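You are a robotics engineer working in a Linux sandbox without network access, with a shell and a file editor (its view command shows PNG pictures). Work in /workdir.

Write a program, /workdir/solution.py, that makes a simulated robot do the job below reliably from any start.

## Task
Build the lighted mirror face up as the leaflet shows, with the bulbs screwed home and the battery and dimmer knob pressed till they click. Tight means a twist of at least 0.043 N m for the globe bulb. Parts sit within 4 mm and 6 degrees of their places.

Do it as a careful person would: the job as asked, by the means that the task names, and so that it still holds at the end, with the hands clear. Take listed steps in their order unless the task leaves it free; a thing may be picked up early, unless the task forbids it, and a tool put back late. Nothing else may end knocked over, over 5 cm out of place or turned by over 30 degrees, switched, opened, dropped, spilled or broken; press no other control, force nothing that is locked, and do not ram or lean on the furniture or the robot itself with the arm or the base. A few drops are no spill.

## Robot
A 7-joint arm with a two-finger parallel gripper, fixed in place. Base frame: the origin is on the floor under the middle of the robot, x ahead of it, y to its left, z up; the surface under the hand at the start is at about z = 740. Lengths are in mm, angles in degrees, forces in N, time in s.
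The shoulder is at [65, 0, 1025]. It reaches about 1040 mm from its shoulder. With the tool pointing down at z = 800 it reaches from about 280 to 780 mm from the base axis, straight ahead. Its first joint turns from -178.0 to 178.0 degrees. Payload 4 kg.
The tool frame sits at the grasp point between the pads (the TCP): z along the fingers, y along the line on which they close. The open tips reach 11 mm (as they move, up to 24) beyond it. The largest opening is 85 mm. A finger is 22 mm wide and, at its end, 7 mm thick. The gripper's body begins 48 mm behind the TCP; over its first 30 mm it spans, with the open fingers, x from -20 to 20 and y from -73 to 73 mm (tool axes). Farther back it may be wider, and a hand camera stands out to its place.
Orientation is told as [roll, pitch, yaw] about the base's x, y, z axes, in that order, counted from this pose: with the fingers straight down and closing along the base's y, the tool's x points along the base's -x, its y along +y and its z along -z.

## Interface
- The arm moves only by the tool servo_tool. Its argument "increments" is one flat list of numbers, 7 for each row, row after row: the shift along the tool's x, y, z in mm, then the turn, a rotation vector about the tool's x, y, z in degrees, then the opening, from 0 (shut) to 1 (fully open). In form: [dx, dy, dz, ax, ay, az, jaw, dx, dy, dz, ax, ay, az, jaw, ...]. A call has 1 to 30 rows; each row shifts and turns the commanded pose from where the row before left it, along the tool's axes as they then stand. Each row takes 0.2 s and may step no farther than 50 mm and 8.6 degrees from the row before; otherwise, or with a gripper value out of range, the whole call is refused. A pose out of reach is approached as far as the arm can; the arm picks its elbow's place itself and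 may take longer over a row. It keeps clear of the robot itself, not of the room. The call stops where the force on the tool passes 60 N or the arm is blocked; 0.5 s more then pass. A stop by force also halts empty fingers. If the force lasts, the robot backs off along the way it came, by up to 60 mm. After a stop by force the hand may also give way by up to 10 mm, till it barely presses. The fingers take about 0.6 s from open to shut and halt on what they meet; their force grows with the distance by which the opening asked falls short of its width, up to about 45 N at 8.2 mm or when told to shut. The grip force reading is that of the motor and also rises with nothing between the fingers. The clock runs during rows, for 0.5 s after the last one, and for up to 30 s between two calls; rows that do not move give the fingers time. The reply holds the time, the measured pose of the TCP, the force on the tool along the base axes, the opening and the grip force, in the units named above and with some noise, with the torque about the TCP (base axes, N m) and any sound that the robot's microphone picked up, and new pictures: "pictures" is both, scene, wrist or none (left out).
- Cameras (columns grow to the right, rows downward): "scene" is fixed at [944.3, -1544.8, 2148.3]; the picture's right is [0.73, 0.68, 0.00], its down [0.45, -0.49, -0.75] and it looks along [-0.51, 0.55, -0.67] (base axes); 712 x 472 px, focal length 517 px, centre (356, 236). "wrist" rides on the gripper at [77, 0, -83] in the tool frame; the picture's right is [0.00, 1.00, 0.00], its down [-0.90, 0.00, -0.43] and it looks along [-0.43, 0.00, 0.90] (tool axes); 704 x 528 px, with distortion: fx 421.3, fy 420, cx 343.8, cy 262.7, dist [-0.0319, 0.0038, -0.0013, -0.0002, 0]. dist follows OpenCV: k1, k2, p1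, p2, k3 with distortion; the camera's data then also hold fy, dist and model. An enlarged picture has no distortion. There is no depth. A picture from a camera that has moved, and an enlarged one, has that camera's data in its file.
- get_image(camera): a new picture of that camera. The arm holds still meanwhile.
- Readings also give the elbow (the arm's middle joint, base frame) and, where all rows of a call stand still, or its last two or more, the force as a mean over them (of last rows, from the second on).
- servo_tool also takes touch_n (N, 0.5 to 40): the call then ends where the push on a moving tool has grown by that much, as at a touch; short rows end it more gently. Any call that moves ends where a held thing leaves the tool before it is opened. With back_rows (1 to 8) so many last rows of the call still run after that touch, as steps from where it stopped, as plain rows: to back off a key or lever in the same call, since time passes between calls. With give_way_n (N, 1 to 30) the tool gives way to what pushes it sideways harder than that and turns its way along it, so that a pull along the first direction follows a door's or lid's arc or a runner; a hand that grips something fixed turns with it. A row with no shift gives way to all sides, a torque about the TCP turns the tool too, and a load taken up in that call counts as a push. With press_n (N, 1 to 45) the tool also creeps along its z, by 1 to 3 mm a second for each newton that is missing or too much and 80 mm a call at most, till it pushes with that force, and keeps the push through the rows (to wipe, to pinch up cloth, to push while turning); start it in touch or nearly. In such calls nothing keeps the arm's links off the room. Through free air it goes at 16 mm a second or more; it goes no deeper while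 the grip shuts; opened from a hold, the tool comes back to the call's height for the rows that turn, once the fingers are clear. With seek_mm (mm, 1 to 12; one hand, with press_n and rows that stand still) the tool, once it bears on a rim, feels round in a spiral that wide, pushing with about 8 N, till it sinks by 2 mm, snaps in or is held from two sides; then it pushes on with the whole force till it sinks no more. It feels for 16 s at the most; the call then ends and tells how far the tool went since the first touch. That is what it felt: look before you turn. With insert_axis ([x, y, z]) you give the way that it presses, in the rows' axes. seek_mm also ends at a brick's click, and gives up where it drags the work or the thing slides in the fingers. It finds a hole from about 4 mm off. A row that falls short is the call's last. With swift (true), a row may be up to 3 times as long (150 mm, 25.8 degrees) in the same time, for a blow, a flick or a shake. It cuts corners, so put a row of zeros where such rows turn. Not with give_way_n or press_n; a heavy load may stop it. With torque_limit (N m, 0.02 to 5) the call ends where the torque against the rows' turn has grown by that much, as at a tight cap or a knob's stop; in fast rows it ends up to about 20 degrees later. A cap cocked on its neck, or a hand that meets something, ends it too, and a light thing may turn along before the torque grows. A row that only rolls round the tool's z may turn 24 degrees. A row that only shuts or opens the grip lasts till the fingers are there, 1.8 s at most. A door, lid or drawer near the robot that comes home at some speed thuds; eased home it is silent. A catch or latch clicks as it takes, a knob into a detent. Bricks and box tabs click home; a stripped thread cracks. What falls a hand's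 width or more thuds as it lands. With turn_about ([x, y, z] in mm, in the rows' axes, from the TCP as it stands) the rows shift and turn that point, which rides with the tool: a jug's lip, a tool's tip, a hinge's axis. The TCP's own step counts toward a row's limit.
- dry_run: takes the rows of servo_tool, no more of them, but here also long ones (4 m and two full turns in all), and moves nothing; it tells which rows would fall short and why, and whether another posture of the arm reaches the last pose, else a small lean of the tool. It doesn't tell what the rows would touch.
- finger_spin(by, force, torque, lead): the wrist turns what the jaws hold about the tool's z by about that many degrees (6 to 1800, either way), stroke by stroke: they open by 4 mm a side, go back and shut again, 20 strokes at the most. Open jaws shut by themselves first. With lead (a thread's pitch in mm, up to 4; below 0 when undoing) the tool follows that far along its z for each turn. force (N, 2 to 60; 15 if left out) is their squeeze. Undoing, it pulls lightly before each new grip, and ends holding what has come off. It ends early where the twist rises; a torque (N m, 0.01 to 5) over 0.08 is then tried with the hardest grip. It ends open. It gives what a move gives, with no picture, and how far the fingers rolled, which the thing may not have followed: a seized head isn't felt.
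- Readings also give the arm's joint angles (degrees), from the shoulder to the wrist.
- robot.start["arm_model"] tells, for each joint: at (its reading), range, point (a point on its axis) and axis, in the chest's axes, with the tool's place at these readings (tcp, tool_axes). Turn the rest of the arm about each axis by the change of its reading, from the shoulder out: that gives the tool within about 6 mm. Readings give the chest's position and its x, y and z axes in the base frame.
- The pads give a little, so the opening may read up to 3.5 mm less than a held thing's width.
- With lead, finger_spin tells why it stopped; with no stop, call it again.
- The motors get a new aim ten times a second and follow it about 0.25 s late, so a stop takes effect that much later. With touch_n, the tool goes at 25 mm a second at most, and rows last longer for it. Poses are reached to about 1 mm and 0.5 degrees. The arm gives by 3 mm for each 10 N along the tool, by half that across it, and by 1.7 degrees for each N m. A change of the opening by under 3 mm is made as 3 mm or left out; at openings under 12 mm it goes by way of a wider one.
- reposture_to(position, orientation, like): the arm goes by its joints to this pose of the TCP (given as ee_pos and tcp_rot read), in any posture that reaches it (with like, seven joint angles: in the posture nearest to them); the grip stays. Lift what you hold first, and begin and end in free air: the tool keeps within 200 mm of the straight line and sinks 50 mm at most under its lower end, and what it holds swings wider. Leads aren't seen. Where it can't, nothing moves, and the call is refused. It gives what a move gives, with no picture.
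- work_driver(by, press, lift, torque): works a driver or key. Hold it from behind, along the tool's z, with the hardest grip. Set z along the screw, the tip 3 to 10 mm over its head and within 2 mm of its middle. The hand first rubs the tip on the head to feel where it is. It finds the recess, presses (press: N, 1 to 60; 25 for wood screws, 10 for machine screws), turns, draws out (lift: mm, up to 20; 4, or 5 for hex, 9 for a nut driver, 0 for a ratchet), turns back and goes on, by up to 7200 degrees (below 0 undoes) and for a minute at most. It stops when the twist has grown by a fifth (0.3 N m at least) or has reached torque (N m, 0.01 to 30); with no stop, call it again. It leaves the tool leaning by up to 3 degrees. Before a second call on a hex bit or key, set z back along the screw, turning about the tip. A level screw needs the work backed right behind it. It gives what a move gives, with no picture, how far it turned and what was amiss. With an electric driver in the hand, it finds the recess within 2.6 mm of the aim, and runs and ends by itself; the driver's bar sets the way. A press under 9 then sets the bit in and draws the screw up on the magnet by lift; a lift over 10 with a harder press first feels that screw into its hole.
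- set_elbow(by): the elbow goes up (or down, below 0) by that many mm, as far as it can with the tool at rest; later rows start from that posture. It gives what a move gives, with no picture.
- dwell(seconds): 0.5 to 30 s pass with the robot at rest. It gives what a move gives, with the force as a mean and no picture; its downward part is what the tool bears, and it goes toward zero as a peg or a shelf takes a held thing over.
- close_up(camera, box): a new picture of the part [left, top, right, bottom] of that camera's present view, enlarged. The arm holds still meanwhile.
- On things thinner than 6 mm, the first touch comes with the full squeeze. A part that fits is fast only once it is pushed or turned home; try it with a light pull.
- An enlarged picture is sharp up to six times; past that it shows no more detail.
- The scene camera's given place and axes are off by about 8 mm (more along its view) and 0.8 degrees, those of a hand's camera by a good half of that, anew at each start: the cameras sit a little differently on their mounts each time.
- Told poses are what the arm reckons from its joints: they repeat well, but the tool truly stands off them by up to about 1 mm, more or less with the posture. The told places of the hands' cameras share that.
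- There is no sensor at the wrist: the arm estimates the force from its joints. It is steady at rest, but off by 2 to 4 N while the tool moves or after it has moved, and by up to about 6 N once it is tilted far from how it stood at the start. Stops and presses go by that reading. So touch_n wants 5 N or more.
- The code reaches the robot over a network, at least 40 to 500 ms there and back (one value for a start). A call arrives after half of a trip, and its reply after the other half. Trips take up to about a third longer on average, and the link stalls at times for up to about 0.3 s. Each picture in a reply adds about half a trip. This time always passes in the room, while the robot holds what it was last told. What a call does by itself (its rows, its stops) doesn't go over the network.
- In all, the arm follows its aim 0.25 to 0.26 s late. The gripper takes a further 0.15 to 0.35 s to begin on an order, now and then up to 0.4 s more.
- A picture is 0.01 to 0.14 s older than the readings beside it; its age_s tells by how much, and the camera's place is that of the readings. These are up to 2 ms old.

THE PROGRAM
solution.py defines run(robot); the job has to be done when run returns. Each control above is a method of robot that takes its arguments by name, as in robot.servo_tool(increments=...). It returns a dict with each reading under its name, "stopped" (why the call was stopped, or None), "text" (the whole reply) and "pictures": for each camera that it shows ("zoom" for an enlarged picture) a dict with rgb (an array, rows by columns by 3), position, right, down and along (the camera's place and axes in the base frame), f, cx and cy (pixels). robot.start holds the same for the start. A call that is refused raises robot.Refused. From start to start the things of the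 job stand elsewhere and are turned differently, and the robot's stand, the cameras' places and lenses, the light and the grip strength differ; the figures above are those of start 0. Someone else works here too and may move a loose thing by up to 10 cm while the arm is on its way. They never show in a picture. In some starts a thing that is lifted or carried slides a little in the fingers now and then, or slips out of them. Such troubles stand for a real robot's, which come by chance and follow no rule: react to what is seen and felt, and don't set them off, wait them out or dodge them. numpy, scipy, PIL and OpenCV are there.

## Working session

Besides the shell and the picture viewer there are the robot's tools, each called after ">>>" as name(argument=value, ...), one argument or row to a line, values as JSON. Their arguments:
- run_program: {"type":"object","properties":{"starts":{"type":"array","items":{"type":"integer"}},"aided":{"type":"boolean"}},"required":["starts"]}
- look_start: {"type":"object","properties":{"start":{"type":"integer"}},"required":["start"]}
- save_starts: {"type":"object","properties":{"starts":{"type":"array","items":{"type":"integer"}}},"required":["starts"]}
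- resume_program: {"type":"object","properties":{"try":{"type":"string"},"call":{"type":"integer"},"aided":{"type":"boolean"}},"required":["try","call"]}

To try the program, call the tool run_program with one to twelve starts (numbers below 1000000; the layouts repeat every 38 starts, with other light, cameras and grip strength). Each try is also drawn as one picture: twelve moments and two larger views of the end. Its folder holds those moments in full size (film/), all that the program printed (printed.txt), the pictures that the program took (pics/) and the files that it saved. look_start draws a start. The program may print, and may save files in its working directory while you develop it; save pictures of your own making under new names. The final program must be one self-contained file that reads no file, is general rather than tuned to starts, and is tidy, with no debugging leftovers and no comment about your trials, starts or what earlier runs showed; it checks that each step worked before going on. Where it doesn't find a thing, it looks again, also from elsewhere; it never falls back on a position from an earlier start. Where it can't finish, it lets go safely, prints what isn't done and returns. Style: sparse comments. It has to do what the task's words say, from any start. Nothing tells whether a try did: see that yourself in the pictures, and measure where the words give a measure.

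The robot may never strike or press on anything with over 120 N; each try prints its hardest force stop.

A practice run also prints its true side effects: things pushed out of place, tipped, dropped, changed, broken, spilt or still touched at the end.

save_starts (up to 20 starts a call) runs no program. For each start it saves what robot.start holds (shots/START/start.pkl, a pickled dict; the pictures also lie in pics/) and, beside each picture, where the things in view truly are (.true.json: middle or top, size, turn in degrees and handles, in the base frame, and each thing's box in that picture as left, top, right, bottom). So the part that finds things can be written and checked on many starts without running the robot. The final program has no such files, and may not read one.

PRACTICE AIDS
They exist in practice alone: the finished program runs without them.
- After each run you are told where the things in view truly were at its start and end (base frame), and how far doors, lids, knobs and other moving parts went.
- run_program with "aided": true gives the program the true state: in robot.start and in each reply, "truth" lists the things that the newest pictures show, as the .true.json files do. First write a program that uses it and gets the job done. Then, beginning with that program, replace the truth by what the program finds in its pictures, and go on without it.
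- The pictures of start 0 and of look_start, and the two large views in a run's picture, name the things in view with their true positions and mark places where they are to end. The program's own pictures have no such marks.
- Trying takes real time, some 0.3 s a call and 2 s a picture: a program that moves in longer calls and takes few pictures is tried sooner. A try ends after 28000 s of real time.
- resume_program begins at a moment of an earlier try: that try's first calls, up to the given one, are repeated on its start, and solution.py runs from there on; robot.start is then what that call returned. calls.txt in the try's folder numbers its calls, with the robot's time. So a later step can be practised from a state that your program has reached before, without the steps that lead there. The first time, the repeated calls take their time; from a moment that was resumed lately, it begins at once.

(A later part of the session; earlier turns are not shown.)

```bash
cd /workdir; cat src/e_find.py src/f_bench.py
```

```text
# ---------------------------------------------------------------- finding things

TABLE = 740
CELLS = list(product(range(-510, 600, 60), range(-210, 340, 60)))


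def mat_middle(views):
    """Roughly where the teal mat lies within reach, or None."""
    for view in views:
        r, g, b = cv2.GaussianBlur(view.rgb, (0, 0), 1).astype(float).transpose(2, 0, 1)
        pixels = np.argwhere((g > 1.12 * r + 4) & (b > 0.98 * r) & (b < 1.15 * g))[:, ::-1]
        if len(pixels) > 100:
            spots = view.cast(pixels, TABLE)
            spots = spots[norm(spots[:, :2]) < 1000]
            if len(spots) > 100:
                return np.percentile(spots, (5, 95), axis=0).mean(0)


def disc(centre, r, R=np.eye(3)):
    return np.concatenate([circle(k * r, 0 * Z, int(20 * k))[:, 0] for k in (0.3, 0.65, 1)]) @ R.T + centre


def find_housing(view, level):
    """The housing, told by its pattern of dark sockets on white."""
    below = view.cast(view.centre[None], level)[0]
    sockets = []
    for _, pose in sightings(SOCKET, view, [Pose(below + cell) for cell in grid(360, 60)], 0.4):
        body, around = view.colours(disc(pose(11 * Z), 6)), view.colours(pose(circle(19, 0 * Z)[:, 0]))
        if len(body) and len(around) and np.median(body) < 0.55 * np.median(around.min(1)):
            sockets.append(pose.p)
    sockets, model, guesses = np.array(sockets[:14]), np.c_[SOCKETS, np.zeros(6)], []
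    for (a, b), (m, n) in product(combinations(sockets, 2), product(model, model)):
        if abs(norm(b - a) / max(norm(n - m), 1) - 1) < 0.08:
            R = turn((bearing(b - a) - bearing(n - m)) * Z)
            pose = Pose((a + b - R @ (m + n)) / 2, R)
            misses = norm(pose(model)[:, None] - sockets).min(1)
            if (misses < 9).sum() >= 4 and R[:, 1] @ (pose.p - SHOULDER) > 0:
                guesses.append((np.minimum(misses, 9).sum(), pose))
    for _, pose in sorted(guesses, key=lambda g: g[0])[:3]:
        housing = Thing(HOUSING, pose)
        if fit(housing, [view], 10, (1, 1, 3), reach=6) > 0.5:
            return housing


def find_large(shape, views, hint, reach, yaws, others):
    """The best match of a large outline around `hint`, with its agreement."""
    views = sorted(views, key=lambda view: -len(shown(Thing(shape, hint), view)))[:6]
    shifts, best = grid(30, 2), (-1, hint)
    for cell, yaw in product(grid(reach, 60), yaws):
        place = Pose(hint.p + cell, turn(yaw * Z) @ hint.R)
        scores = scan(Thing(shape, place), views, shifts)
        best = max(best, (scores.max(), place.moved(shifts[scores.argmax()])), key=lambda b: b[0])
    thing = Thing(shape, best[1])
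    return thing, fit(thing, views, 4, 1, others, reach=4)



def coloured_like(shape, pose, view):
    """Bulbs are evenly light, the knob is evenly dark, the battery is blue, and a ring is none of these."""
    spots = {KNOB: disc(8 * Z, 9), BATTERY: np.r_[disc((27, 0, 8), 6), disc((-27, 0, 8), 6)]}.get(shape, disc(0, 13))
    colours = view.colours(pose(spots))
    if len(colours) < 10:
        return False
    typical, (dim, bright) = np.median(colours, 0), np.percentile(colours.mean(1), (15, 85))
    light = dim > max(100, 0.65 * bright) and typical.min() > 0.6 * typical.max()
    dark = bright < min(170, 1.6 * dim + 8) and typical.min() > 0.5 * typical.max()
    return {BULB: light, KNOB: dark, BATTERY: blue(typical), RING: not light}[shape]


def blue(rgb):
    return (rgb[..., 2] > 1.3 * rgb[..., 0] + 5) & (rgb[..., 2] > 1.13 * rgb[..., 1] + 3)


def guesses(shape, view, frame):
    """Scored poses at which one picture suggests this kind of part."""
    if shape is BATTERY:
        mask = cv2.morphologyEx(blue(cv2.blur(view.rgb, (3, 3))).astype(np.uint8), cv2.MORPH_CLOSE, np.ones((5, 5)))
        blobs, _ = cv2.findContours(cv2.dilate(mask * view.clear, np.ones((3, 3))), cv2.RETR_EXTERNAL, cv2.CHAIN_APPROX_NONE)
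        for blob in filter(lambda b: cv2.contourArea(b) > 150, blobs):
            middle, sides, yaw = cv2.minAreaRect(view.cast(blob[:, 0], frame.p[2] + 20)[:, :2].astype(np.float32))
            if min(sides) > 20 and max(sides) < 110:
                yield sides[0] * sides[1], Pose((*middle, frame.p[2] + 13), turn((yaw + 90 * (sides[1] > sides[0])) * Z))
    else:
        places = [frame @ Pose((*cell, 31 if shape is BULB else 12)) for cell in CELLS]
        yield from sightings(GLOBE if shape is BULB else shape, view, places, 0.55)


def best_views(thing, views, others):
    views = [view for view in views if view.frames(thing.pose.p, 10)]
    return sorted(views, key=lambda v: -len(shown(thing, v, others)) * v.scale(thing.pose.p))[:4]


def neck_score(bulb, views):
    """Evidence for the neck where it sticks out beside the globe: edges around it, the globe's colour within."""
    total = 0
    for view in views:
        eye = bulb.pose.local(view.pose.p)
        curve = np.concatenate([BULB.edges[::2], BULB.solids[1].silhouette(eye)])
        curve = curve[norm(np.cross(curve[:, 0], unit(eye))) > 20]
        uv, normals = view.trace(bulb.pose, curve)
        total += (view.grain[view.pixel(uv)] @ np.conj((normals @ [1, 1j]) ** 2)).real
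        rim = unit(curve[:, 0] - np.outer(curve[:, 0] @ unit(eye), unit(eye))) * 16.5
        inner, outer = (view.pixel(view.project(bulb.pose(points))) for points in (rim, curve[:, 0] * (0.8, 0.8, 0.97)))
        change = norm(view.rgb[inner].astype(float) - view.rgb[outer]) / (norm(view.rgb[inner].astype(float)) + 30)
        total -= (np.clip(4 * change - 0.3, 0, 1) * view.clear[outer]).sum()
    return total


def evidence(thing, views, others, slack=0.25):
    return (support(thing, views, others, slack) - 0.3).sum()


def best_fit(shape, poses, views, others, reach):
    """Slide the shape from each of these poses onto the edges; the one that ends up best."""
    shifts, tries = grid(reach, 1), [Thing(shape, pose) for pose in poses]
    for attempt in tries:
        attempt.pose = attempt.pose.moved(shifts[(scan(attempt, views, shifts, others) - 0.003 * norm(shifts)).argmax()])
    tries = sorted(tries, key=lambda t: -evidence(t, views, others, 1))[:2]
    for attempt in tries:
        spin = 0.5 if shape in (GLOBE, BULB) and attempt.pose.R[2, 2] > 0.99 else 6
        fit(attempt, views, 2, (spin, spin, 6 if shape is BATTERY else 0.01), others)
    return max(tries, key=lambda t: evidence(t, views, others)).pose


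def refine(thing, views, others, reach, depth):
    """Fit a small part that is within about `reach` mm sideways and `depth` mm in height of its pose."""
    others, poses = [t for t in others if t is not thing], [thing.pose.moved(z * Z) for z in range(-depth, depth + 1, 3)]
    if thing.shape is BULB:
        centre, reach = best_fit(GLOBE, [Pose(pose.p) for pose in poses], views, others, reach).p, 5
        poses = [Pose(centre + z * Z, R) for R in bulb_turns(centre, views, others) for z in (0, -4)]
    thing.pose = best_fit(thing.shape, poses, views, others, reach)
    return confirmed(thing, views, others)


def bulb_turns(centre, views, others):
    """The likeliest ways for a bulb to point, given the centre of its globe."""
    for thing in others:
        if thing.shape is TRAY and norm(np.add(TRAY_HOLES, 22 * Z) - thing.pose.local(centre)).min() < 7:
            return [np.eye(3)]
    bulbs = []
    for tilt in (68, 98):
        around = [Thing(BULB, Pose(centre, turn(a * Z) @ turn(tilt * Y))) for a in range(0, 360, 8)]
        bulbs += sorted(around, key=lambda b: -neck_score(b, views))[:5]
    way = bearing(max(bulbs, key=lambda b: evidence(b, views, others, 0.6)).pose.R[:, 2])
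    return [turn(way * Z) @ turn(tilt * Y) for tilt in (68, 84, 100, 120, 138)]


def confirmed(thing, views, others):
    score = agreement(thing, views, others)
    return score * (score > 0.42) * any(coloured_like(thing.shape, thing.pose, view) for view in views)


def find_small(shape, views, frame, known):
    """Parts of this kind that are not among the known things, the clearest first."""
    found = []
    for _, pose, view in sorted([(*g, v) for v in views for g in guesses(shape, v, frame)], key=lambda g: -g[0]):
        others = known + [thing for _, thing in found]
        ray = np.linspace(pose.p, view.pose.p, 60)
        if coloured_like(shape, pose, view) and all(
                norm(ray - t.pose.p).min() > 17 if t.shape in KIT else t.distance(ray[1:]).min() > 0 for t in others):
            thing = Thing(shape, pose)
            score = refine(thing, best_views(thing, views, others), others, 14, 15 if shape is BULB else 3)
            if score and all((t.shape is TRAY or thing.gap(t) > -5) and norm(t.pose.p - thing.pose.p) > 24 for t in others):
                found.append((score, thing))
    return [thing for _, thing in sorted(found, key=lambda f: -f[0])]

# ---------------------------------------------------------------- moving and looking about the bench

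SURVEY = [(-300, -20), (-190, -150), (10, -150), (190, -130), (380, -130), (400, 110), (220, 130)]
OUTSKIRTS = [(-30, 140), (-270, 150), (-480, 100), (-480, -150), (540, -130), (540, 100), (450, 280), (280, 290)]


class Bench:
    def __init__(self, robot):
        self.robot, self.arm = robot, Arm(robot)
        self.camera = Camera(self.arm.pose.inverse() @ camera_pose(robot.start['pictures']['wrist']))
        self.things, self.loose, self.built, self.held, self.table = [], [], [], None, TABLE

    def gaps(self, poses, width, things, load=None):
        """For each tool pose, the least distance of the hand and its load from these things and the table."""
        spheres = gripper(width)
        if load:
            spheres = np.r_[spheres, np.c_[load.pose(load.shape.spheres[:, :3]), load.shape.spheres[:, 3]]]
        points = np.array([pose(spheres[:, :3]) for pose in poses])
        least = (points[..., 2] - spheres[:, 3]).min(1) - self.table
        for thing in things:
            near = norm(points - thing.pose.p) < thing.shape.size + spheres[:, 3] + 40
            distances = np.full(near.shape, np.inf)
            distances[near] = thing.distance(points[near])
            least = np.minimum(least, (distances - spheres[:, 3]).min(1))
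        return least

    def route(self, goal, then=()):
        """A clear path to the goal from which the poses `then` are in reach too, or None."""
        width = max(self.arm.width, self.arm.jaw)
        needed = min(25, self.gaps([self.arm.pose, goal], width, self.things, self.held).min() - 3)
        for rise in (0, 50, 110, 180):
            for path in self.arm.glides(goal, rise):
                halves = [Pose((a.p + b.p) / 2, b.R) for a, b in zip([self.arm.pose, *path], path)]
                if self.gaps(path + halves, width, self.things, self.held).min() > needed:
                    if self.arm.reaches([*path, *then]):
                        return path

    def travel(self, *goals):
        """Go to the first of these poses that has a clear path."""
        for goal in goals:
            path = self.route(goal)
            if path:
                return self.follow(*path)
        raise Trouble('no clear path')

    def follow(self, *path, **options):
        if not self.arm.move(*path, **options):
            raise Trouble(self.arm.reply['stopped'] or 'a pose was out of reach')

    def snap(self):
        return View(self.robot.get_image(camera='wrist')['pictures']['wrist'], self.camera, self.arm.width)

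    def aimed(self, spot, R, distance, rise=0.12):
        """The tool pose with these axes whose camera sees the spot a little above the picture's middle."""
        mount = self.camera.mount
        return Pose(spot - R @ (mount.p + distance * mount.R @ (0, -rise, 1)), R)

    def roomy(self, poses):
        return [p for p in poses if ease(p) > 3 and self.gaps([p], 85, self.things, self.held)[0] > 25]

    def look(self, spot, distance, swivel=0, lean=25):
        """A picture of the spot from above, or None if there is no place to take it from."""
        out = bearing(spot - SHOULDER)
        poses = [self.aimed(spot, hand(out + swivel, lean + more, out), distance * farther)
                 for farther in (1, 1.2) for more in (0, 10, 20, -12, 30)]
        for pose in self.roomy(poses)[:3]:
            path = self.route(pose)
            if path:
                self.follow(*path)
                return self.snap()

    def close_looks(self, thing):
        """Two pictures of a small thing from side by side."""
        spot, out = thing.pose.p, bearing(thing.pose.p - SHOULDER)
        around = disc(spot + 8 * Z, 16)
        for distance, swivel, lean in product((210, 260, 330), (0, -50, 50), (15, 28, 40, 52, 2)):
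            middle = self.aimed(spot, hand(out + swivel, lean, out), distance)
            pair = sorted([middle.moved(s * 0.21 * distance * middle.R[:, 1]) for s in (1, -1)],
                          key=lambda p: norm(p.p - self.arm.pose.p))
            sight = np.concatenate([np.linspace(around, p(self.camera.mount.p), 24)[2:] for p in pair])
            if len(self.roomy(pair)) < 2 or any(t.distance(sight).min() < 0 for t in self.things if t is not thing):
                continue
            path = self.route(pair[0], pair[1:])
            if path:
                self.follow(*path)
                first = self.snap()
                self.follow(pair[1])
                return [first, self.snap()]
        raise Trouble(f'no view of the {thing.shape.name}')

    def seek_housing(self):
        pictures = self.robot.start['pictures']
        guess = mat_middle([View(pictures[name], self.camera, 85) for name in ('scene', 'wrist')])
        spots = [r * toward(a) + TABLE * Z for a in range(-150, 180, 25) for r in (450, 680)]
        guess = self.arm.pose.p * (1, 1, 0) + TABLE * Z if guess is None else guess
        for spot in [guess, *sorted(spots, key=lambda s: norm(s - guess))]:
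            view = self.look(spot, 400)
            housing = view and find_housing(view, TABLE + 46)
            if housing:
                return housing, view
        raise Trouble('the housing was not found')

    def explore(self):
        """Find the housing, calibrate the camera on it, and map what stands around it."""
        self.housing, first = self.seek_housing()
        self.housing.pose.R = turn(bearing(self.housing.pose.R[:, 0]) * Z)
        say('housing', self.housing.pose.p, bearing(self.housing.pose.R[:, 0]))
        self.things = [self.housing]
        views = [self.look(self.housing.pose.p, *how) for how in ((300, 80, 12), (290, 20, 35), (280, -30, 0), (300, -85, 20))]
        views = [first, *filter(None, views)]
        for reach in (9, 4, 2):
            score = fit(self.housing, views, 10, (0.01, 0.01, 3), reach=reach, free_camera=True)
        say('calibrated', score, self.housing.pose.p, self.camera.correction.p, turn_of(self.camera.correction.R))
        if score < 0.5 or len(views) < 4:
            raise Trouble('the camera could not be calibrated')
        self.camera.doubt, self.table = 0.6, self.housing.pose.p[2] - 46
        for view in views:
            view.mask_fingers(self.camera.doubt)
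        self.frame = Pose(self.housing.pose.p * (1, 1, 0) + self.table * Z, self.housing.pose.R)
        self.things.append(Thing(LEAFLET, self.frame @ Pose((0, 140, 0), turn(60 * X))))
        views += self.survey(SURVEY)
        self.things.pop()
        self.tray = self.locate(TRAY, views, (255, 35, 21), 0, (-2, 0, 2))
        self.things.append(Thing(BOARD, self.tray.pose))
        self.locate(LEAFLET, views, (-20, 160, 3), 60, range(-12, 13, 2))
        self.pane = self.locate(PANE, views, (-295, -25, 33), 0, range(-4, 5, 2))
        self.take_stock([first, *views[-len(SURVEY):]])

    def stock(self, shape):
        return [thing for thing in self.loose if thing.shape is shape]

    def missing(self, shape):
        return KIT[shape] - sum(thing.shape is shape for thing in [*self.things, self.held] if thing)

    def forget(self, thing):
        self.things.remove(thing)
        self.loose.remove(thing)

    def take_stock(self, views):
        """Bring the loose parts up to date with these pictures."""
        for thing in list(self.loose):
            plain = [v for v in views if len(shown(thing, v, self.things)) > 0.8 * len(thing.outline(v.pose.p))]
            if plain and support(thing, plain, self.things, 1.5).mean() < 0.45:
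                say('gone', self.told(thing))
                self.forget(thing)
        for shape in filter(self.missing, KIT):
            found = find_small(shape, views, self.frame, self.things)[:self.missing(shape)]
            self.things += found
            self.loose += found
            say('found', *[self.told(t) for t in found])

    def search(self, shape, near):
        """Look around, from `near` outward, until one more part of this kind is known."""
        near, wanted = self.frame.local(near)[:2], len(self.stock(shape)) + 1
        for swivel, spots in ((0, [near, *SURVEY]), (40, OUTSKIRTS), (-50, [near, *SURVEY, *OUTSKIRTS])):
            for spot in sorted(spots, key=lambda s: norm(s - near)):
                self.take_stock(self.survey([spot], swivel))
                if len(self.stock(shape)) >= wanted:
                    return
        raise Trouble(f'a {shape.name} was not found')

    def survey(self, spots, swivel=0):
        return list(filter(None, [self.look(self.frame((*spot, 0)), 365, swivel) for spot in spots]))

    def locate(self, shape, views, usual, slope, yaws):
        """Find a large thing, first near where it belongs beside the housing, then with new pictures farther around."""
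        hint = self.frame @ Pose(usual, turn(slope * X))
        for reach in (60, 180):
            thing, score = find_large(shape, views, hint, reach, yaws, self.things)
            say(shape.name, score, self.frame.local(thing.pose.p), turn_of(hint.R.T @ thing.pose.R))
            if score > 0.4:
                self.things.append(thing)
                return thing
            views = views + self.survey([np.add(usual[:2], d) for d in ((-90, -40), (90, -40))], 30)
        raise Trouble(f'the {shape.name} was not found')
```

```bash
cd /workdir; cat src/g_handler.py
```

```text
# ---------------------------------------------------------------- picking up and putting down

# Width between the pads, and how far the TCP stays behind the part's origin.
GRIPS = {BATTERY: (45, 17.5), RING: (35, 20), KNOB: (26, 20), BULB: (37.6, 9)}
STANDOFF, HOVER = 45, 28


class Hold:
    """A way to hold a part: the tool's pose in the part's frame, with the pads closing along the part's y."""

    def __init__(self, width, height, lean, side, cost, level=0):
        R = hand(side, lean)
        self.tool, self.width, self.cost = Pose(level * Z - height * R[:, 2], R), width, cost


def holds(shape, leans, sides=(0, 180)):
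    width, height = GRIPS[shape]
    return [Hold(width, height + up, lean, side, lean / 6 + up / 2 + 2 * (shape is BULB and side == 0 and lean > 0))
            for lean in leans for side in sides for up in ((0, 3, 6) if shape is BULB else (0, 2.5))]


def any_holds(shape):
    if shape is not BULB:
        return holds(shape, (0, 12, 24))
    by_the_cap = [Hold(13.4, height, lean, side, 20, -37) for height in (15, 19) for lean in (68, 90) for side in (0, 180)]
    return holds(BULB, (0, 22, 45, 68, 90, 112)) + by_the_cap


def spun(shape, pose):
    """The poses in which the part looks the same."""
    return [pose @ Pose(R=turn(a * Z)) for a in range(0, 360, 180 if shape is BATTERY else 15)]


def strain(tool):
    """A cost for poses near the arm's limits."""
    return max(0, 8 - ease(tool)) / 2 + max(0, abs(roll(tool)) - 100) / 15 + angle(tool.R[:, 2], -Z) / 25


def reachable(*tools):
    return all(ease(tool) > 0 for tool in tools) and abs(roll(tools[0])) < 165


class Handler(Bench):
    def but(self, *excluded):
        return [thing for thing in self.things if thing not in excluded]

    def landings(self, shape, tool_in_part, width, goals, things):
        """The tool poses that bring the part to one of these goals, with their costs, the best first."""
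        tools = [(pose @ tool_in_part, goal) for goal in goals for pose in spun(shape, goal)]
        tools = [(tool, goal) for tool, goal in tools if tool.R[2, 2] < -0.3 and reachable(tool, tool.moved((HOVER + 10) * Z))]
        if not tools:
            return []
        gaps = self.gaps([tool.moved(4 * Z) for tool, _ in tools], width + 9, things)
        return sorted([(strain(tool) - min(gap, 16) / 3, tool, goal) for (tool, goal), gap in zip(tools, gaps) if gap > 1],
                      key=lambda landing: landing[0])

    def approaches(self, thing, hold, things):
        """The tool poses and openings from which the part can be taken this way, with their costs."""
        tools = [pose @ hold.tool for pose in spun(thing.shape, thing.pose)]
        tools = [tool for tool in tools if tool.R[2, 2] < -0.4 and reachable(tool, tool.back(STANDOFF), tool.moved(STANDOFF * Z))]
        found = []
        for spare in (15, 8) if tools else ():
            jaw = hold.width + spare
            lowest = np.minimum(self.gaps(tools, hold.width, things), self.gaps(tools, jaw, [*things, thing]))
            beside = np.min([self.gaps([tool.back(d).moved(4 * Z) for tool in tools], jaw, things) for d in (0, 14, 30)], 0)
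            found += [(hold.cost + strain(tool) - min(gap, 7) - spare / 5, tool, jaw)
                      for tool, low, gap in zip(tools, lowest, beside) if low > 0.7 and gap > 1.5]
        return found

    def plans(self, thing, ways, goals, things=None):
        """Grasps that can bring the part to one of these goals: (cost, hold, tool pose, opening), the best first."""
        things, found = [t for t in things or self.things if t is not thing], []
        for hold in ways:
            approaches = self.approaches(thing, hold, things)
            landings = approaches and self.landings(thing.shape, hold.tool, hold.width, goals, things)
            found += [(cost + landings[0][0], hold, tool, jaw) for cost, tool, jaw in approaches if landings]
        return sorted(found, key=lambda plan: plan[0])

    def inspect(self, thing):
        """Measure a loose part anew from close by."""
        views = self.close_looks(thing)
        if not refine(thing, views, self.things, 16, 6):
            self.forget(thing)
            self.take_stock(views)
            raise Trouble(f'the {thing.shape.name} is not where it was')
        say('inspected', self.told(thing))
        self.take_stock(views)

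    def pick(self, thing, plans):
        for _, hold, tool, jaw in plans[:12]:
            path = self.route(tool.back(STANDOFF), [tool])
            if path:
                break
        else:
            raise Trouble(f'no way to take the {thing.shape.name}')
        self.arm.jaw = jaw
        self.follow(*path)
        view, planned = self.snap(), tool @ hold.tool.inverse()
        seen = Thing(thing.shape, planned)
        score = fit(seen, [view], (2, 2, 0.7), (1, 1, 2 if thing.shape is BATTERY else 0.01), self.but(thing), reach=3)
        say('pick', self.told(seen), score, 'moved', seen.pose.p - planned.p, 'lean', angle(hold.tool.R[:, 2], -Z), 'jaw', jaw, 'roll', roll(tool), 'ease', ease(tool))
        if score < 0.45 or norm(seen.pose.p - planned.p) > 4:
            self.inspect(thing)
            raise Trouble(f'the {thing.shape.name} has moved')
        tool = seen.pose @ hold.tool
        self.follow(tool.back(28))
        self.arm.move(tool, step=5, touch_n=8)
        if norm(self.arm.pose.p - tool.p) > 3:
            self.back_off()
            self.inspect(thing)
            raise Trouble(f'the fingers were stopped on their way to the {thing.shape.name}')
        self.held = Thing(thing.shape, self.arm.pose.inverse() @ seen.pose)
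        self.held.pose.p[1] = 0
        self.forget(thing)
        self.arm.grip(hold.width - 6.5)
        say('gripped', self.arm.width, self.held.pose.p)
        if abs(self.arm.width - hold.width) > 3:
            self.release()
            raise Trouble(f'the {thing.shape.name} was not gripped')
        self.carry(self.arm.pose.moved(STANDOFF * Z), step=15)

    def carry(self, *path, **options):
        self.follow(*path, **options)
        if not self.arm.holding:
            raise Trouble(f'the {self.held.shape.name} slipped out')

    def back_off(self, distance=STANDOFF):
        self.arm.move(self.arm.pose.back(distance), step=15)

    def release(self, spare=10):
        """Let go; returns the part at the pose in which it was left."""
        thing, self.held = Thing(self.held.shape, self.arm.pose @ self.held.pose), None
        self.arm.grip(self.arm.width + spare)
        self.back_off()
        return thing

    def see_held(self, view):
        """Measure how the part sits between the pads; returns it in the base frame."""
        shape, expected = self.held.shape, view.tool @ self.held.pose
        slides = grid(10, 1)[:, (0, 2, 1)] @ view.tool.R.T
        slide = slides[(scan(Thing(shape, expected), [view], slides) - 0.01 * norm(slides)).argmax()]
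        stayed, slid = Thing(shape, expected), Thing(shape, expected.moved(slide))
        loose = 2 if shape is BULB else 0.5
        scores = (fit(stayed, [view], (0.7, 0.5, 0.7), (loose, 1.5, 0.5), reach=1.5),
                  fit(slid, [view], (3, 0.5, 3), (loose, 6, 0.5), reach=3) - 0.08)
        best = (stayed, slid)[np.argmax(scores)]
        say('in hand', self.told(best), np.array(scores), 'change', view.tool.local(best.pose.p) - self.held.pose.p, turn_of(expected.R.T @ best.pose.R))
        if max(scores) > 0.35:
            self.held.pose = view.tool.inverse() @ best.pose
        return Thing(shape, view.tool @ self.held.pose)

    def bring(self, goals, height):
        """Carry the part to `height` over the handiest of these goals; returns that goal, spun to suit the hand."""
        tool_in_part = self.held.pose.inverse()
        for _, tool, goal in self.landings(self.held.shape, tool_in_part, self.arm.width, goals, self.things)[:12]:
            hover = tool.moved(height * Z)
            lookouts = [self.aimed(goal.p - 12 * Z, tool.R, distance, 0.35) for distance in (175, 205)]
            lookouts = [pose for pose in lookouts if ease(pose) > 0 and self.gaps([pose], self.arm.width, self.things, self.held) > 15]
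            first = [*lookouts, hover.moved(20 * Z)][0]
            path = self.route(first, [hover, tool])
            if path:
                self.carry(*path)
                return tool @ self.held.pose
        raise Trouble(f'no way to put the {self.held.shape.name} in its place')

    def insert(self, host, seats, depth):
        """Lower the held part into one of these seats on `host`, which it enters `depth` mm before it rests."""
        seat = host.pose.inverse() @ self.bring([host.pose @ seat for seat in seats], depth + HOVER)

        def above(height):
            return (host.pose @ seat).moved(height * Z) @ self.held.pose.inverse()

        views = []
        for attempt in range(3):
            views = [*views[:1], self.snap()]
            load = self.see_held(views[-1])
            if len(views) == 1:
                self.track(host, views, load)
                self.carry(above(depth + HOVER))
                views.append(self.snap())
                load = self.see_held(views[-1])
            self.track(host, views, load)
            self.carry(above(depth + 14), step=10)
            self.carry(above(depth + 4), step=5)
            say('entry', (self.arm.pose.p - above(depth + 4).p), self.told(Thing(self.held.shape, self.arm.pose @ self.held.pose)))
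            self.arm.move(above(-1), step=3, touch_n=7)
            say('lowered', (self.arm.pose.p - above(0).p), self.arm.reply['stopped'], self.arm.reply['wrist_force'])
            if self.arm.pose.p[2] > above(depth / 2).p[2]:
                self.arm.stay(10, press_n=9, seek_mm=3, insert_axis=(-Z @ self.arm.pose.R).tolist())
                say('SOUGHT', (self.arm.pose.p - above(0).p), self.arm.reply['stopped'])
            if self.arm.holding and self.arm.pose.p[2] < above(depth / 2).p[2]:
                return
            self.carry(self.arm.pose.moved(HOVER * Z), step=10)
        raise Trouble(f'the {self.held.shape.name} did not go in')

    def track(self, host, views, load=None):
        """Correct the pose of the housing or tray, and of what is built on it."""
        others, before = [*self.things, *filter(None, [load])], host.pose
        score = fit(host, views, (1.5, 1.5, 0.4), (0.01, 0.01, 0.4), others, reach=3)
        say('track', host.shape.name, score, host.pose.p - before.p)
        if host is self.housing:
            for thing in self.built:
                thing.pose = host.pose @ before.inverse() @ thing.pose
        return score

    def free_holes(self):
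        seats = [Pose(np.add(hole, 22 * Z)) for hole in TRAY_HOLES]
        return [seat for seat in seats if all(t.distance(self.tray.pose(seat.p[None])) > 24 for t in self.loose)]

    def free_spots(self, shape):
        """Resting poses on open stretches of the mat."""
        spots = self.frame([(u, v, 25) for u in range(190, 400, 20) for v in range(-140, -60, 20)])
        room = np.min([t.distance(spots) for t in [self.tray, *self.loose]], 0)
        spots = spots[np.argsort(norm(spots - SHOULDER) / 40 - np.minimum(room, 70))[:3]]
        if shape is not BULB:
            return [Pose(spot - 11 * Z, self.frame.R) for spot in spots]
        return [Pose(spot, turn((bearing(SHOULDER - spot) + d) * Z) @ turn(68 * Y)) for spot in spots for d in (-40, 0, 40)]

    def lay_down(self):
        goal = self.bring(self.free_spots(self.held.shape), HOVER)
        self.see_held(self.snap())
        tool = goal @ self.held.pose.inverse()
        self.carry(tool.moved(8 * Z), step=20)
        self.arm.move(tool.moved(-1.5 * Z), step=3, touch_n=5)
        return self.leave()

    def stand_in_tray(self):
        self.insert(self.tray, self.free_holes(), 13)
        return self.leave()

    def leave(self):
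        thing = self.release()
        self.things.append(thing)
        self.loose.append(thing)
        self.inspect(thing)
        return thing
```

```bash
cd /workdir; cat src/h_builder.py src/z_run.py dev/debug.py dev/lib.py dev/wind2.py; cat summ.py
```

```text
# ---------------------------------------------------------------- building the mirror

TORQUE, PITCH = 0.08, 2.8


def flat(yaw, dip):
    """Tool axes in the pane's frame: the pads above and below it, the fingers along y turned by `yaw` and dipped."""
    along = toward(90 - yaw)
    return turn(-dip * X) @ np.c_[np.cross(-Z, along), -Z, along]


def at_edge(x, yaw, dip, above, depth=0):
    """A tool pose at the pane's lower front edge."""
    R = flat(yaw, dip)
    return Pose((x, -110, -PANE_THICKNESS) + R @ (0, -above, depth), R)


def tipped(pose, y, degrees):
    """The pane's pose with its front raised about the line across its underside at y."""
    pivot = Pose((0, y, -PANE_THICKNESS))
    return pose @ pivot @ Pose(R=turn(-degrees * X)) @ pivot.inverse()


class Builder(Handler):
    def fetch(self, shape, ways, goals):
        """Pick up the part of this kind that is easiest to bring to the goals."""
        if not self.stock(shape):
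            self.search(shape, self.arm.pose.p)
        for thing in sorted(self.stock(shape), key=lambda t: norm(t.pose.p - SHOULDER)):
            plans = self.plans(thing, ways, goals)
            if plans:
                return self.pick(thing, plans)
        self.shift(thing)
        return self.fetch(shape, ways, goals)

    def shift(self, thing):
        """Move a part to where it is easier to take: a bulb into the tray if it can, anything else onto the mat."""
        if thing.shape is BULB:
            holes = [self.tray.pose @ hole for hole in self.free_holes()]
            holes = [hole for hole in holes if ease(Pose(hole.p + STANDOFF * Z, hand(0))) > 5]
            plans = self.plans(thing, holds(BULB, (20, 32, 44), sides=(180,)), holes)
            if plans:
                self.pick(thing, plans)
                return self.stand_in_tray()
        self.pick(thing, self.plans(thing, any_holds(thing.shape), self.free_spots(thing.shape)))
        return self.lay_down()

    def mount(self, shape, seat, depth, leans):
        self.fetch(shape, holds(shape, leans), [self.housing.pose @ seat])
        self.insert(self.housing, [seat], depth)

    def confirm(self, shape, seat):
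        """Check by eye that the part sits in its seat, and count it as built."""
        thing = Thing(shape, self.housing.pose @ seat)
        views = [self.snap()]
        score = fit(thing, views, 2, (2, 2, 2), self.things)
        off = (self.housing.pose @ seat).local(thing.pose.p)
        say('confirm', self.told(thing), score, off)
        thing.pose = self.housing.pose @ seat
        self.things.append(thing)
        self.built.append(thing)

    def press_home(self, top, travel, clicks):
        """Push with shut fingers on this point until it has clicked and sunk."""
        out = bearing(top - SHOULDER)
        tools = [Pose(top, hand(out + swivel, lean, out)).back(fingertip(0)) for lean in (0, 8, 16) for swivel in (0, 40, -40)]
        tool = next((tool for tool in tools if ease(tool.moved(15 * Z)) > 6), tools[-1])
        self.arm.grip(0)
        self.travel(tool.moved(15 * Z))
        self.arm.move(tool.moved(-(travel + 3) * Z), step=3, touch_n=6)
        first = self.arm.pose.p[2]
        say('touched', self.arm.pose.p - tool.p)
        for force in (25, 36, 45, 45):
            self.arm.stay(10, press_n=force, insert_axis=(-Z @ self.arm.pose.R).tolist())
            say('pressed', force, self.arm.pose.p - tool.p, self.arm.reply['wrist_force'])
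            if self.arm.clicks > clicks:
                break
        sunk = first - self.arm.pose.p[2]
        self.arm.move(self.arm.pose.moved(60 * Z), step=15)
        self.arm.grip(70)
        if self.arm.clicks == clicks and sunk < 0.8 * travel:
            raise Trouble('it did not click')

    def fit_battery(self):
        clicks = self.arm.clicks
        self.mount(BATTERY, Pose((*POCKET, 2)), 6, (0, 12))
        self.release(9)
        self.press_home(self.housing.pose((*POCKET, 10)), 12, clicks)
        self.confirm(BATTERY, Pose((*POCKET, -10)))

    def fit_knob(self):
        clicks = self.arm.clicks
        self.mount(KNOB, Pose((*SHAFT, 13)), 7, (0, 12, 24))
        self.release()
        self.press_home(self.housing.pose((*SHAFT, 21)), 2, clicks)
        self.confirm(KNOB, Pose((*SHAFT, 11)))

    def fit_ring(self, socket):
        seat = Pose((*socket, PANE_THICKNESS + 7))
        self.mount(RING, seat, SOCKET_TOP - PANE_THICKNESS, (0, 12, 24))
        self.release()
        self.confirm(RING, seat)

    def fit_bulb(self, socket):
        self.mount(BULB, Pose((*socket, 52)), 5, (0, 15, 28))
        seat = self.arm.pose @ self.held.pose
        if angle(self.arm.pose.R[:, 2], -Z) < 6:
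            self.held = None
            self.spin()
        else:
            self.wind(seat)
        self.back_off()
        self.confirm(BULB, Pose((*socket, 43)))

    def spin(self):
        for _ in range(5):
            reply = self.arm.note(self.robot.finger_spin(by=400, force=15, torque=TORQUE, lead=PITCH))
            self.arm.jaw = self.arm.width
            say('spin', reply['stopped'], [line for line in reply['text'].split('\n') if 'rolled' in line], self.arm.pose.p)
            if 'twist' in (reply['stopped'] or ''):
                return
        raise Trouble('the bulb did not come tight')

    def wind(self, seat):
        raise SystemExit

    def pane_moves(self, pane, x, yaw):
        """The tool's poses to pinch the pane, lift it, hang it on the far sockets and let its front down."""
        grip, seat = at_edge(x, yaw, 0, 1.5), self.housing.pose.moved(PANE_THICKNESS * Z)
        pinch = pane @ at_edge(x, yaw, 27, 9)
        lifted = tipped(pane, 49, 11) @ grip
        hung = tipped(seat.moved(SOCKET_TOP * Z), 68, 8) @ grip
        raised = Pose(lifted.p * (1, 1, 0) + (hung.p[2] + 25) * Z, (tipped(pane, 0, 8) @ grip).R)
        lowering = [seat.moved(z * Z) @ at_edge(x, yaw, dip, 11, depth)
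                    for z, dip, depth in ((22, 27, 0), (14, 35, -12), (-3, 35, -14), (-3, 35, -60))]
        return [pinch.back(STANDOFF).moved(70 * Z), pinch.back(STANDOFF), pinch], [lifted, raised], hung, lowering

    def pane_plans(self, things):
        found = []
        for x, yaw in product((-30, -55, -5, 20), (15, 22, 30, 38, 45, 8)):
            pinch, lift, hung, lowering = self.pane_moves(self.pane.pose, x, yaw)
            room = min(ease(pose) for pose in [*pinch, *lift, hung, *lowering])
            gap = min(self.gaps([*pinch, *lowering], 22, things).min(), self.gaps([*lift, hung], 3, things).min())
            if room > 0 and gap > 1:
                found.append((abs(x + 30) / 20 + abs(yaw - 15) / 10 - min(room, 12) / 2 - min(gap, 6), x, yaw))
        return [plan[1:] for plan in sorted(found)]

    def clear_way(self):
        """Move the parts that the pane would cover or that lie where the hand must pass."""
        seated = Thing(PANE, self.housing.pose.moved(PANE_THICKNESS * Z))
        for thing in list(self.loose):
            if thing in self.loose and thing.gap(seated) < 40:
                if thing.gap(seated) < 3 or not self.plans(thing, any_holds(thing.shape), self.free_spots(thing.shape), [*self.but(self.pane), seated]):
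                    self.shift(thing)
        while not self.pane_plans(self.but(self.pane, self.housing)):
            blockers = [t for t in self.loose if self.pane_plans(self.but(self.pane, self.housing, t))]
            if not blockers:
                raise Trouble('no way to bring the pane')
            self.shift(blockers[0])

    def fit_pane(self):
        self.clear_way()
        views = [self.look(self.pane.pose((x, -40, 0)), 290, swivel) for x, swivel in ((30, -20), (-30, 20))]
        score = fit(self.pane, list(filter(None, views)), 2, (0.3, 0.3, 1), self.things, reach=4)
        say('pane', self.told(self.pane), score, self.frame.local(self.pane.pose.p))
        self.arm.jaw = 22
        for x, yaw in self.pane_plans(self.but(self.pane, self.housing)):
            pinch, lift, hung, lowering = self.pane_moves(self.pane.pose, x, yaw)
            path = self.route(pinch[0], [*pinch[1:], *lift, hung, *lowering])
            if path:
                break
        else:
            raise Trouble('no way to take the pane')
        say('pane plan', x, yaw)
        self.follow(*path)
        self.follow(pinch[1], step=30)
        self.follow(pinch[2], step=10, touch_n=10)
        self.arm.grip(0)
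        self.follow(lift[0], step=3, sweep=1.5, start=pinch[2])
        self.follow(lift[1], step=8, sweep=2, start=lift[0])
        say('lifted', self.arm.width, self.arm.reply['joint angles'], self.arm.pose.p - lift[1].p)
        self.follow(hung.moved(20 * Z), step=20)
        self.follow(hung.moved(6 * Z), step=6)
        self.follow(hung.moved(-7 * Z), step=3)
        bent = turn_of(self.arm.pose.R @ hung.R.T) @ self.housing.pose.R
        say('probe', bent, self.arm.pose.p - hung.moved(-7 * Z).p)
        self.follow(hung.moved(-14 * Z), step=3, start=hung.moved(-7 * Z))
        self.arm.jaw = 22
        self.follow(*lowering[:3], step=3, sweep=3, start=hung.moved(-14 * Z))
        self.follow(lowering[3], step=10, start=lowering[2])
        self.follow(self.arm.pose.moved(100 * Z))
        self.arm.jaw = 85
        self.pane.pose = self.housing.pose.moved(PANE_THICKNESS * Z)
        views = list(filter(None, [self.look(self.housing.pose((x, -30, 0)), 290, swivel) for x, swivel in ((-40, 20), (40, -20))]))
        score = fit(self.pane, views, (4, 4, 10), 2, self.but(self.housing), reach=5)
        say('seated', self.told(self.pane), score, self.housing.pose.local(self.pane.pose.p), angle(self.pane.pose.R[:, 2], Z))
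        self.built.append(self.pane)
        self.track(self.housing, views)

    def recover(self):
        if self.held and self.arm.holding:
            self.arm.move(self.arm.pose.moved(30 * Z), step=15)
            self.lay_down()
        else:
            self.held = None
            self.arm.move(self.arm.pose.moved(30 * Z), step=15)

    def persist(self, step, *arguments):
        for tries_left in reversed(range(6)):
            try:
                return step(*arguments)
            except Trouble as trouble:
                say('TROUBLE', step.__name__, trouble)
                self.recover()
                if not tries_left:
                    raise


def run(robot):
    builder = Builder(robot)
    builder.persist(builder.explore)
    builder.persist(builder.fit_battery)
    builder.persist(builder.fit_pane)
    sockets = sorted(SOCKETS, key=lambda s: -norm(builder.housing.pose((*s, 0)) - SHOULDER))
    for socket in sockets:
        builder.persist(builder.fit_ring, socket)
    for socket in sockets:
        builder.persist(builder.fit_bulb, socket)
    builder.persist(builder.fit_knob)

import pickle, sys, time, traceback
np.set_printoptions(suppress=True, precision=2, linewidth=200)
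LOG = open('log.txt', 'w'); CALLS = []; TRUTH = []; RESUME = None
def say(*a):
    print(f'[{len(CALLS)}]', *[round(float(x), 2) if isinstance(x, (float, np.floating)) else x for x in a], file=LOG, flush=True)
class Recorder:
    def __init__(s, robot):
        s.robot, s.start, s.Refused, s.old = robot, robot.start, robot.Refused, []
        if RESUME: s.start, s.old = pickle.load(open(f'/workdir/runs/{RESUME[0]}/calls.pkl', 'rb')); s.old = s.old[:RESUME[1]]
    def live(s, name, k):
        if len(CALLS) >= len(s.old): return getattr(s.robot, name)(**k)
        n, _, o, who = s.old[len(CALLS)]; assert n == name, (len(CALLS), n, name, who)
        if o is None: raise s.Refused()
        return {**o, 'pictures': {n: {**p, 'rgb': cv2.imdecode(p['rgb'], 1)} for n, p in o['pictures'].items()}}
    def __getattr__(s, name):
        def call(**k):
            who = [f.name for f in traceback.extract_stack()[:-1]][-5:]
            try: o = s.live(name, k)
            except s.Refused as e:
                CALLS.append((name, k, None, who)); say('REFUSED', name, e); raise
            c = dict(o); c['pictures'] = {n: {**p, 'rgb': cv2.imencode('.png', p['rgb'])[1]} for n, p in o.get('pictures', {}).items()}
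            if name != 'get_image': c.pop('truth', None)
            elif 'truth' in o: TRUTH[:] = o['truth']
            CALLS.append((name, k, c, who))
            if o.get('stopped') and 'as much as' not in o['stopped'] and 'twist' not in o['stopped']: say('STOPPED', o['stopped'])
            if 'heard' in o['text']: say('HEARD', [l for l in o['text'].split('\n') if 'heard' in l])
            if 'out of reach' in o['text'] and name != 'dry_run': say('REACH', [l for l in o['text'].split('\n') if 'out of reach' in l])
            return o
        return call
_run = run
def run(robot):
    t = time.time()
    try: _run(Recorder(robot))
    finally:
        say('real time', time.time() - t, 'cpu', time.process_time())
        pickle.dump((dict(robot.start), CALLS), open('calls.pkl', 'wb'))
def _told(self, th):
    key = {'battery': 'pack'}.get(th.shape.name, th.shape.name); c = th.pose((0, 0, {'bulb': -8, 'pane': -1.5}.get(th.shape.name, 0)))
    where = f"{th.shape.name}@{np.round(self.frame.local(th.pose.p)).astype(int)} t{angle(th.pose.R[:, 2], Z):.0f}"
    t = min([t for t in TRUTH if t['name'].endswith(key)], key=lambda t: norm(c - t['centre']), default=None)
    if t is None or norm(c - t['centre']) > 30: return where
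    return where + f"/{t['tilt']} err{np.round(c - t['centre'], 1)}" + (f" yaw{wrap(2 * (bearing(th.pose.R[:, 0]) - t['yaw'])) / 2:.1f}" if key in ('pack', 'pane') else '')
Bench.told = _told
import glob, pickle, time, sys
for f in sorted(glob.glob('/workdir/src/[a-y]_*.py')): exec(compile(open(f).read(), f, 'exec'))
np.set_printoptions(suppress=True, precision=2, linewidth=170)
def load(s):
    d = pickle.load(open(f'/workdir/data/set{s}.pkl', 'rb')); st = d['start']
    class Rb: start = st
    cam = Camera(Arm(Rb).pose.inverse() @ camera_pose(st['pictures']['wrist'])); V = {}
    for n, (p, w) in d['views'].items():
        p['rgb'] = cv2.imdecode(p['rgb'], 1); V[n] = View(p, cam, w)
    return d, V, cam, Pose(*d['H'])
def draw(v, things, others=(), k=2, box=None):
    im = v.rgb[:, :, ::-1].copy(); im[~v.clear] = im[~v.clear] // 2 + np.array([60, 0, 60], np.uint8)
    im = cv2.resize(im, None, fx=k, fy=k, interpolation=cv2.INTER_CUBIC)
    for t in things:
        for p in v.project(t.pose(shown(t, v, others)[:, 0])): cv2.circle(im, tuple(np.round(((p + .5) * k - .5) * 8).astype(int)), 9, (0, 0, 255), -1, cv2.LINE_AA, 3)
    if box is not None:
        c = ((v.project(box[0]) + .5) * k).astype(int); r = int(box[1]); im = cv2.copyMakeBorder(im, 900, 900, 900, 900, 0); c = np.clip(c + 900, r, 4000); im = im[c[1] - r:c[1] + r, c[0] - r:c[0] + r]
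    return im
def sheet(ims, cols, out='/tmp/a.png'):
    ims = list(ims)
    while len(ims) % cols: ims.append(ims[0] * 0)
    cv2.imwrite(out, np.vstack([np.hstack(ims[i:i + cols]) for i in range(0, len(ims), cols)]))
def calibrated(s):
    d, V, cam, H = load(s); h = Thing(HOUSING, H.moved(786 * Z)); vs = [V[n] for n in V if n[0] in 'fc']
    fit(h, vs, 10, (.01, .01, 3), reach=6, free_camera=True); a = fit(h, vs, 10, (.01, .01, 3), reach=2, free_camera=True)
    cam.doubt = .8
    for v in V.values(): v.mask_fingers(.8)
    return d, V, cam, H, h, a
class Replay:
    """feeds recorded replies back, so that explore() can be re-run offline"""
    class Refused(Exception): pass
    def __init__(s, folder):
        s.start, s.calls = pickle.load(open(f'/workdir/runs/{folder}/calls.pkl', 'rb')); s.i = 0
    def reply(s, i):
        o = dict(s.calls[i][2]); o['pictures'] = {n: {**p, 'rgb': cv2.imdecode(p['rgb'], 1)} for n, p in o['pictures'].items()}; return o
    def view(s, i, cam):
        w = next(c[2]['grip_width'] for c in s.calls[i::-1] if c[2] and 'grip_width' in c[2])
        return View(s.reply(i)['pictures']['wrist'], cam, w)
    def __getattr__(s, name):
        def call(**k):
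            assert s.calls[s.i][0] == name, (s.i, name, s.calls[s.i][0]); s.i += 1
            if s.calls[s.i - 1][2] is None: raise s.Refused()
            return s.reply(s.i - 1)
        return call
def say(*a): print(*[round(float(x), 2) if isinstance(x, (float, np.floating)) else x for x in a])
def rebind(things):
    for t in things: t.shape = globals()[t.shape.name.upper()]
def compare(th, T):
    key = {'battery': 'pack'}.get(th.shape.name, th.shape.name); c = th.pose((0, 0, -8 * (th.shape is BULB)))
    t = min([t for t in T if t['name'].endswith(key)], key=lambda t: norm(c - t['centre']), default=None)
    if t is None: return 'no truth'
    return f"{th.shape.name} err {np.round(c - t['centre'], 1)} tilt {angle(th.pose.R[:, 2], Z):.0f}/{t['tilt']}" + (f" yaw {wrap(2 * (bearing(th.pose.R[:, 0]) - t['yaw'])) / 2:.1f}" if key == 'pack' else '')
def replay(folder, hook=None, stop=None):
    """re-run that try's own solution.py offline; hook(ns) may patch it"""
    src = open(f'/workdir/runs/{folder}/solution.py').read().split('import pickle, sys, time, traceback')[0]
    ns = {}; exec(src, ns); r = Replay(folder); ns['say'] = lambda *a: None; ns['Bench'].told = lambda s, t: ''; ns['replay'] = r
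    if hook: hook(ns)
    try: ns['run'](r)
    except (SystemExit, IndexError): pass
    return ns

def run(robot):
    b = Builder.__new__(Builder); b.robot = robot; a = b.arm = Arm(robot); b.things = []; b.held = None; b.table = 740
    c = np.array([304.6, 594.2, 835.5]); out = bearing(c - SHOULDER)
    def truth():
        robot.get_image(camera='wrist'); say('   true', [(t['centre'], t['tilt'], t['yaw']) for t in TRUTH if 'bulb' in t['name'] and t['centre'][2] > 800 or 'hous' in t['name']])
    a.grip(50); b.back_off(); b.travel(Pose(c + 50 * Z, hand(out))); b.follow(Pose(c + 9 * Z, hand(out)), step=10); b.spin(); truth()
    c[2] = 828.5
    def tool(deg): return Pose(c, hand(out + deg, 30, out + deg)).back(9)
    b.back_off(); a.jaw = 50; b.travel(tool(40).back(45))
    for jaw in (37.3, 36.8, 36.2, 35):
        b.follow(tool(40), step=10); a.grip(jaw); say('grip', jaw, a.width, a.reply['gripper_force'], a.reply['moment'], a.reply['wrist_force'])
        for d in (34, 28, 20, 10):
            a.move(tool(d), sweep=3); say('  turn', d, a.reply['moment'], a.reply['wrist_force'], heading_and_tilt(a.pose.R)[0] - out, a.reply['stopped'])
        a.grip(50); truth()
    b.back_off(); b.travel(Pose(c + 50 * Z, hand(out))); b.follow(Pose(c + 9 * Z, hand(out)), step=10)
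    for tq in (0.6, 0.8, 1.1, 1.6, 2.5):
        o = a.note(robot.finger_spin(by=60, force=15, torque=tq)); say(tq, o['stopped'], [l for l in o['text'].split('\n') if 'rolled' in l]); truth()
    a.jaw = 54; b.back_off()
import json,pickle,sys,numpy as np
for s in map(int,sys.argv[1:]):
    st=pickle.load(open(f'shots/{s}/start.pkl','rb'))
    T={}
    for c in ('scene','wrist'):
        for t in json.load(open(f'shots/{s}/pics/000_{c}.true.json'))['things']:
            T[(t['name'],tuple(t['centre']))]=t
    print('START',s,st['ee_pos'],st['tcp_rot'],st['joint angles'],st['chest position'])
    for k in sorted(T):
        t=T[k]; print('   ',t['name'],t['centre'],t['size'],'yaw',t['yaw'],'tilt',t['tilt'], {a:b for a,b in t.items() if a not in('name','centre','size','yaw','tilt','box','foot_top_z')})
```

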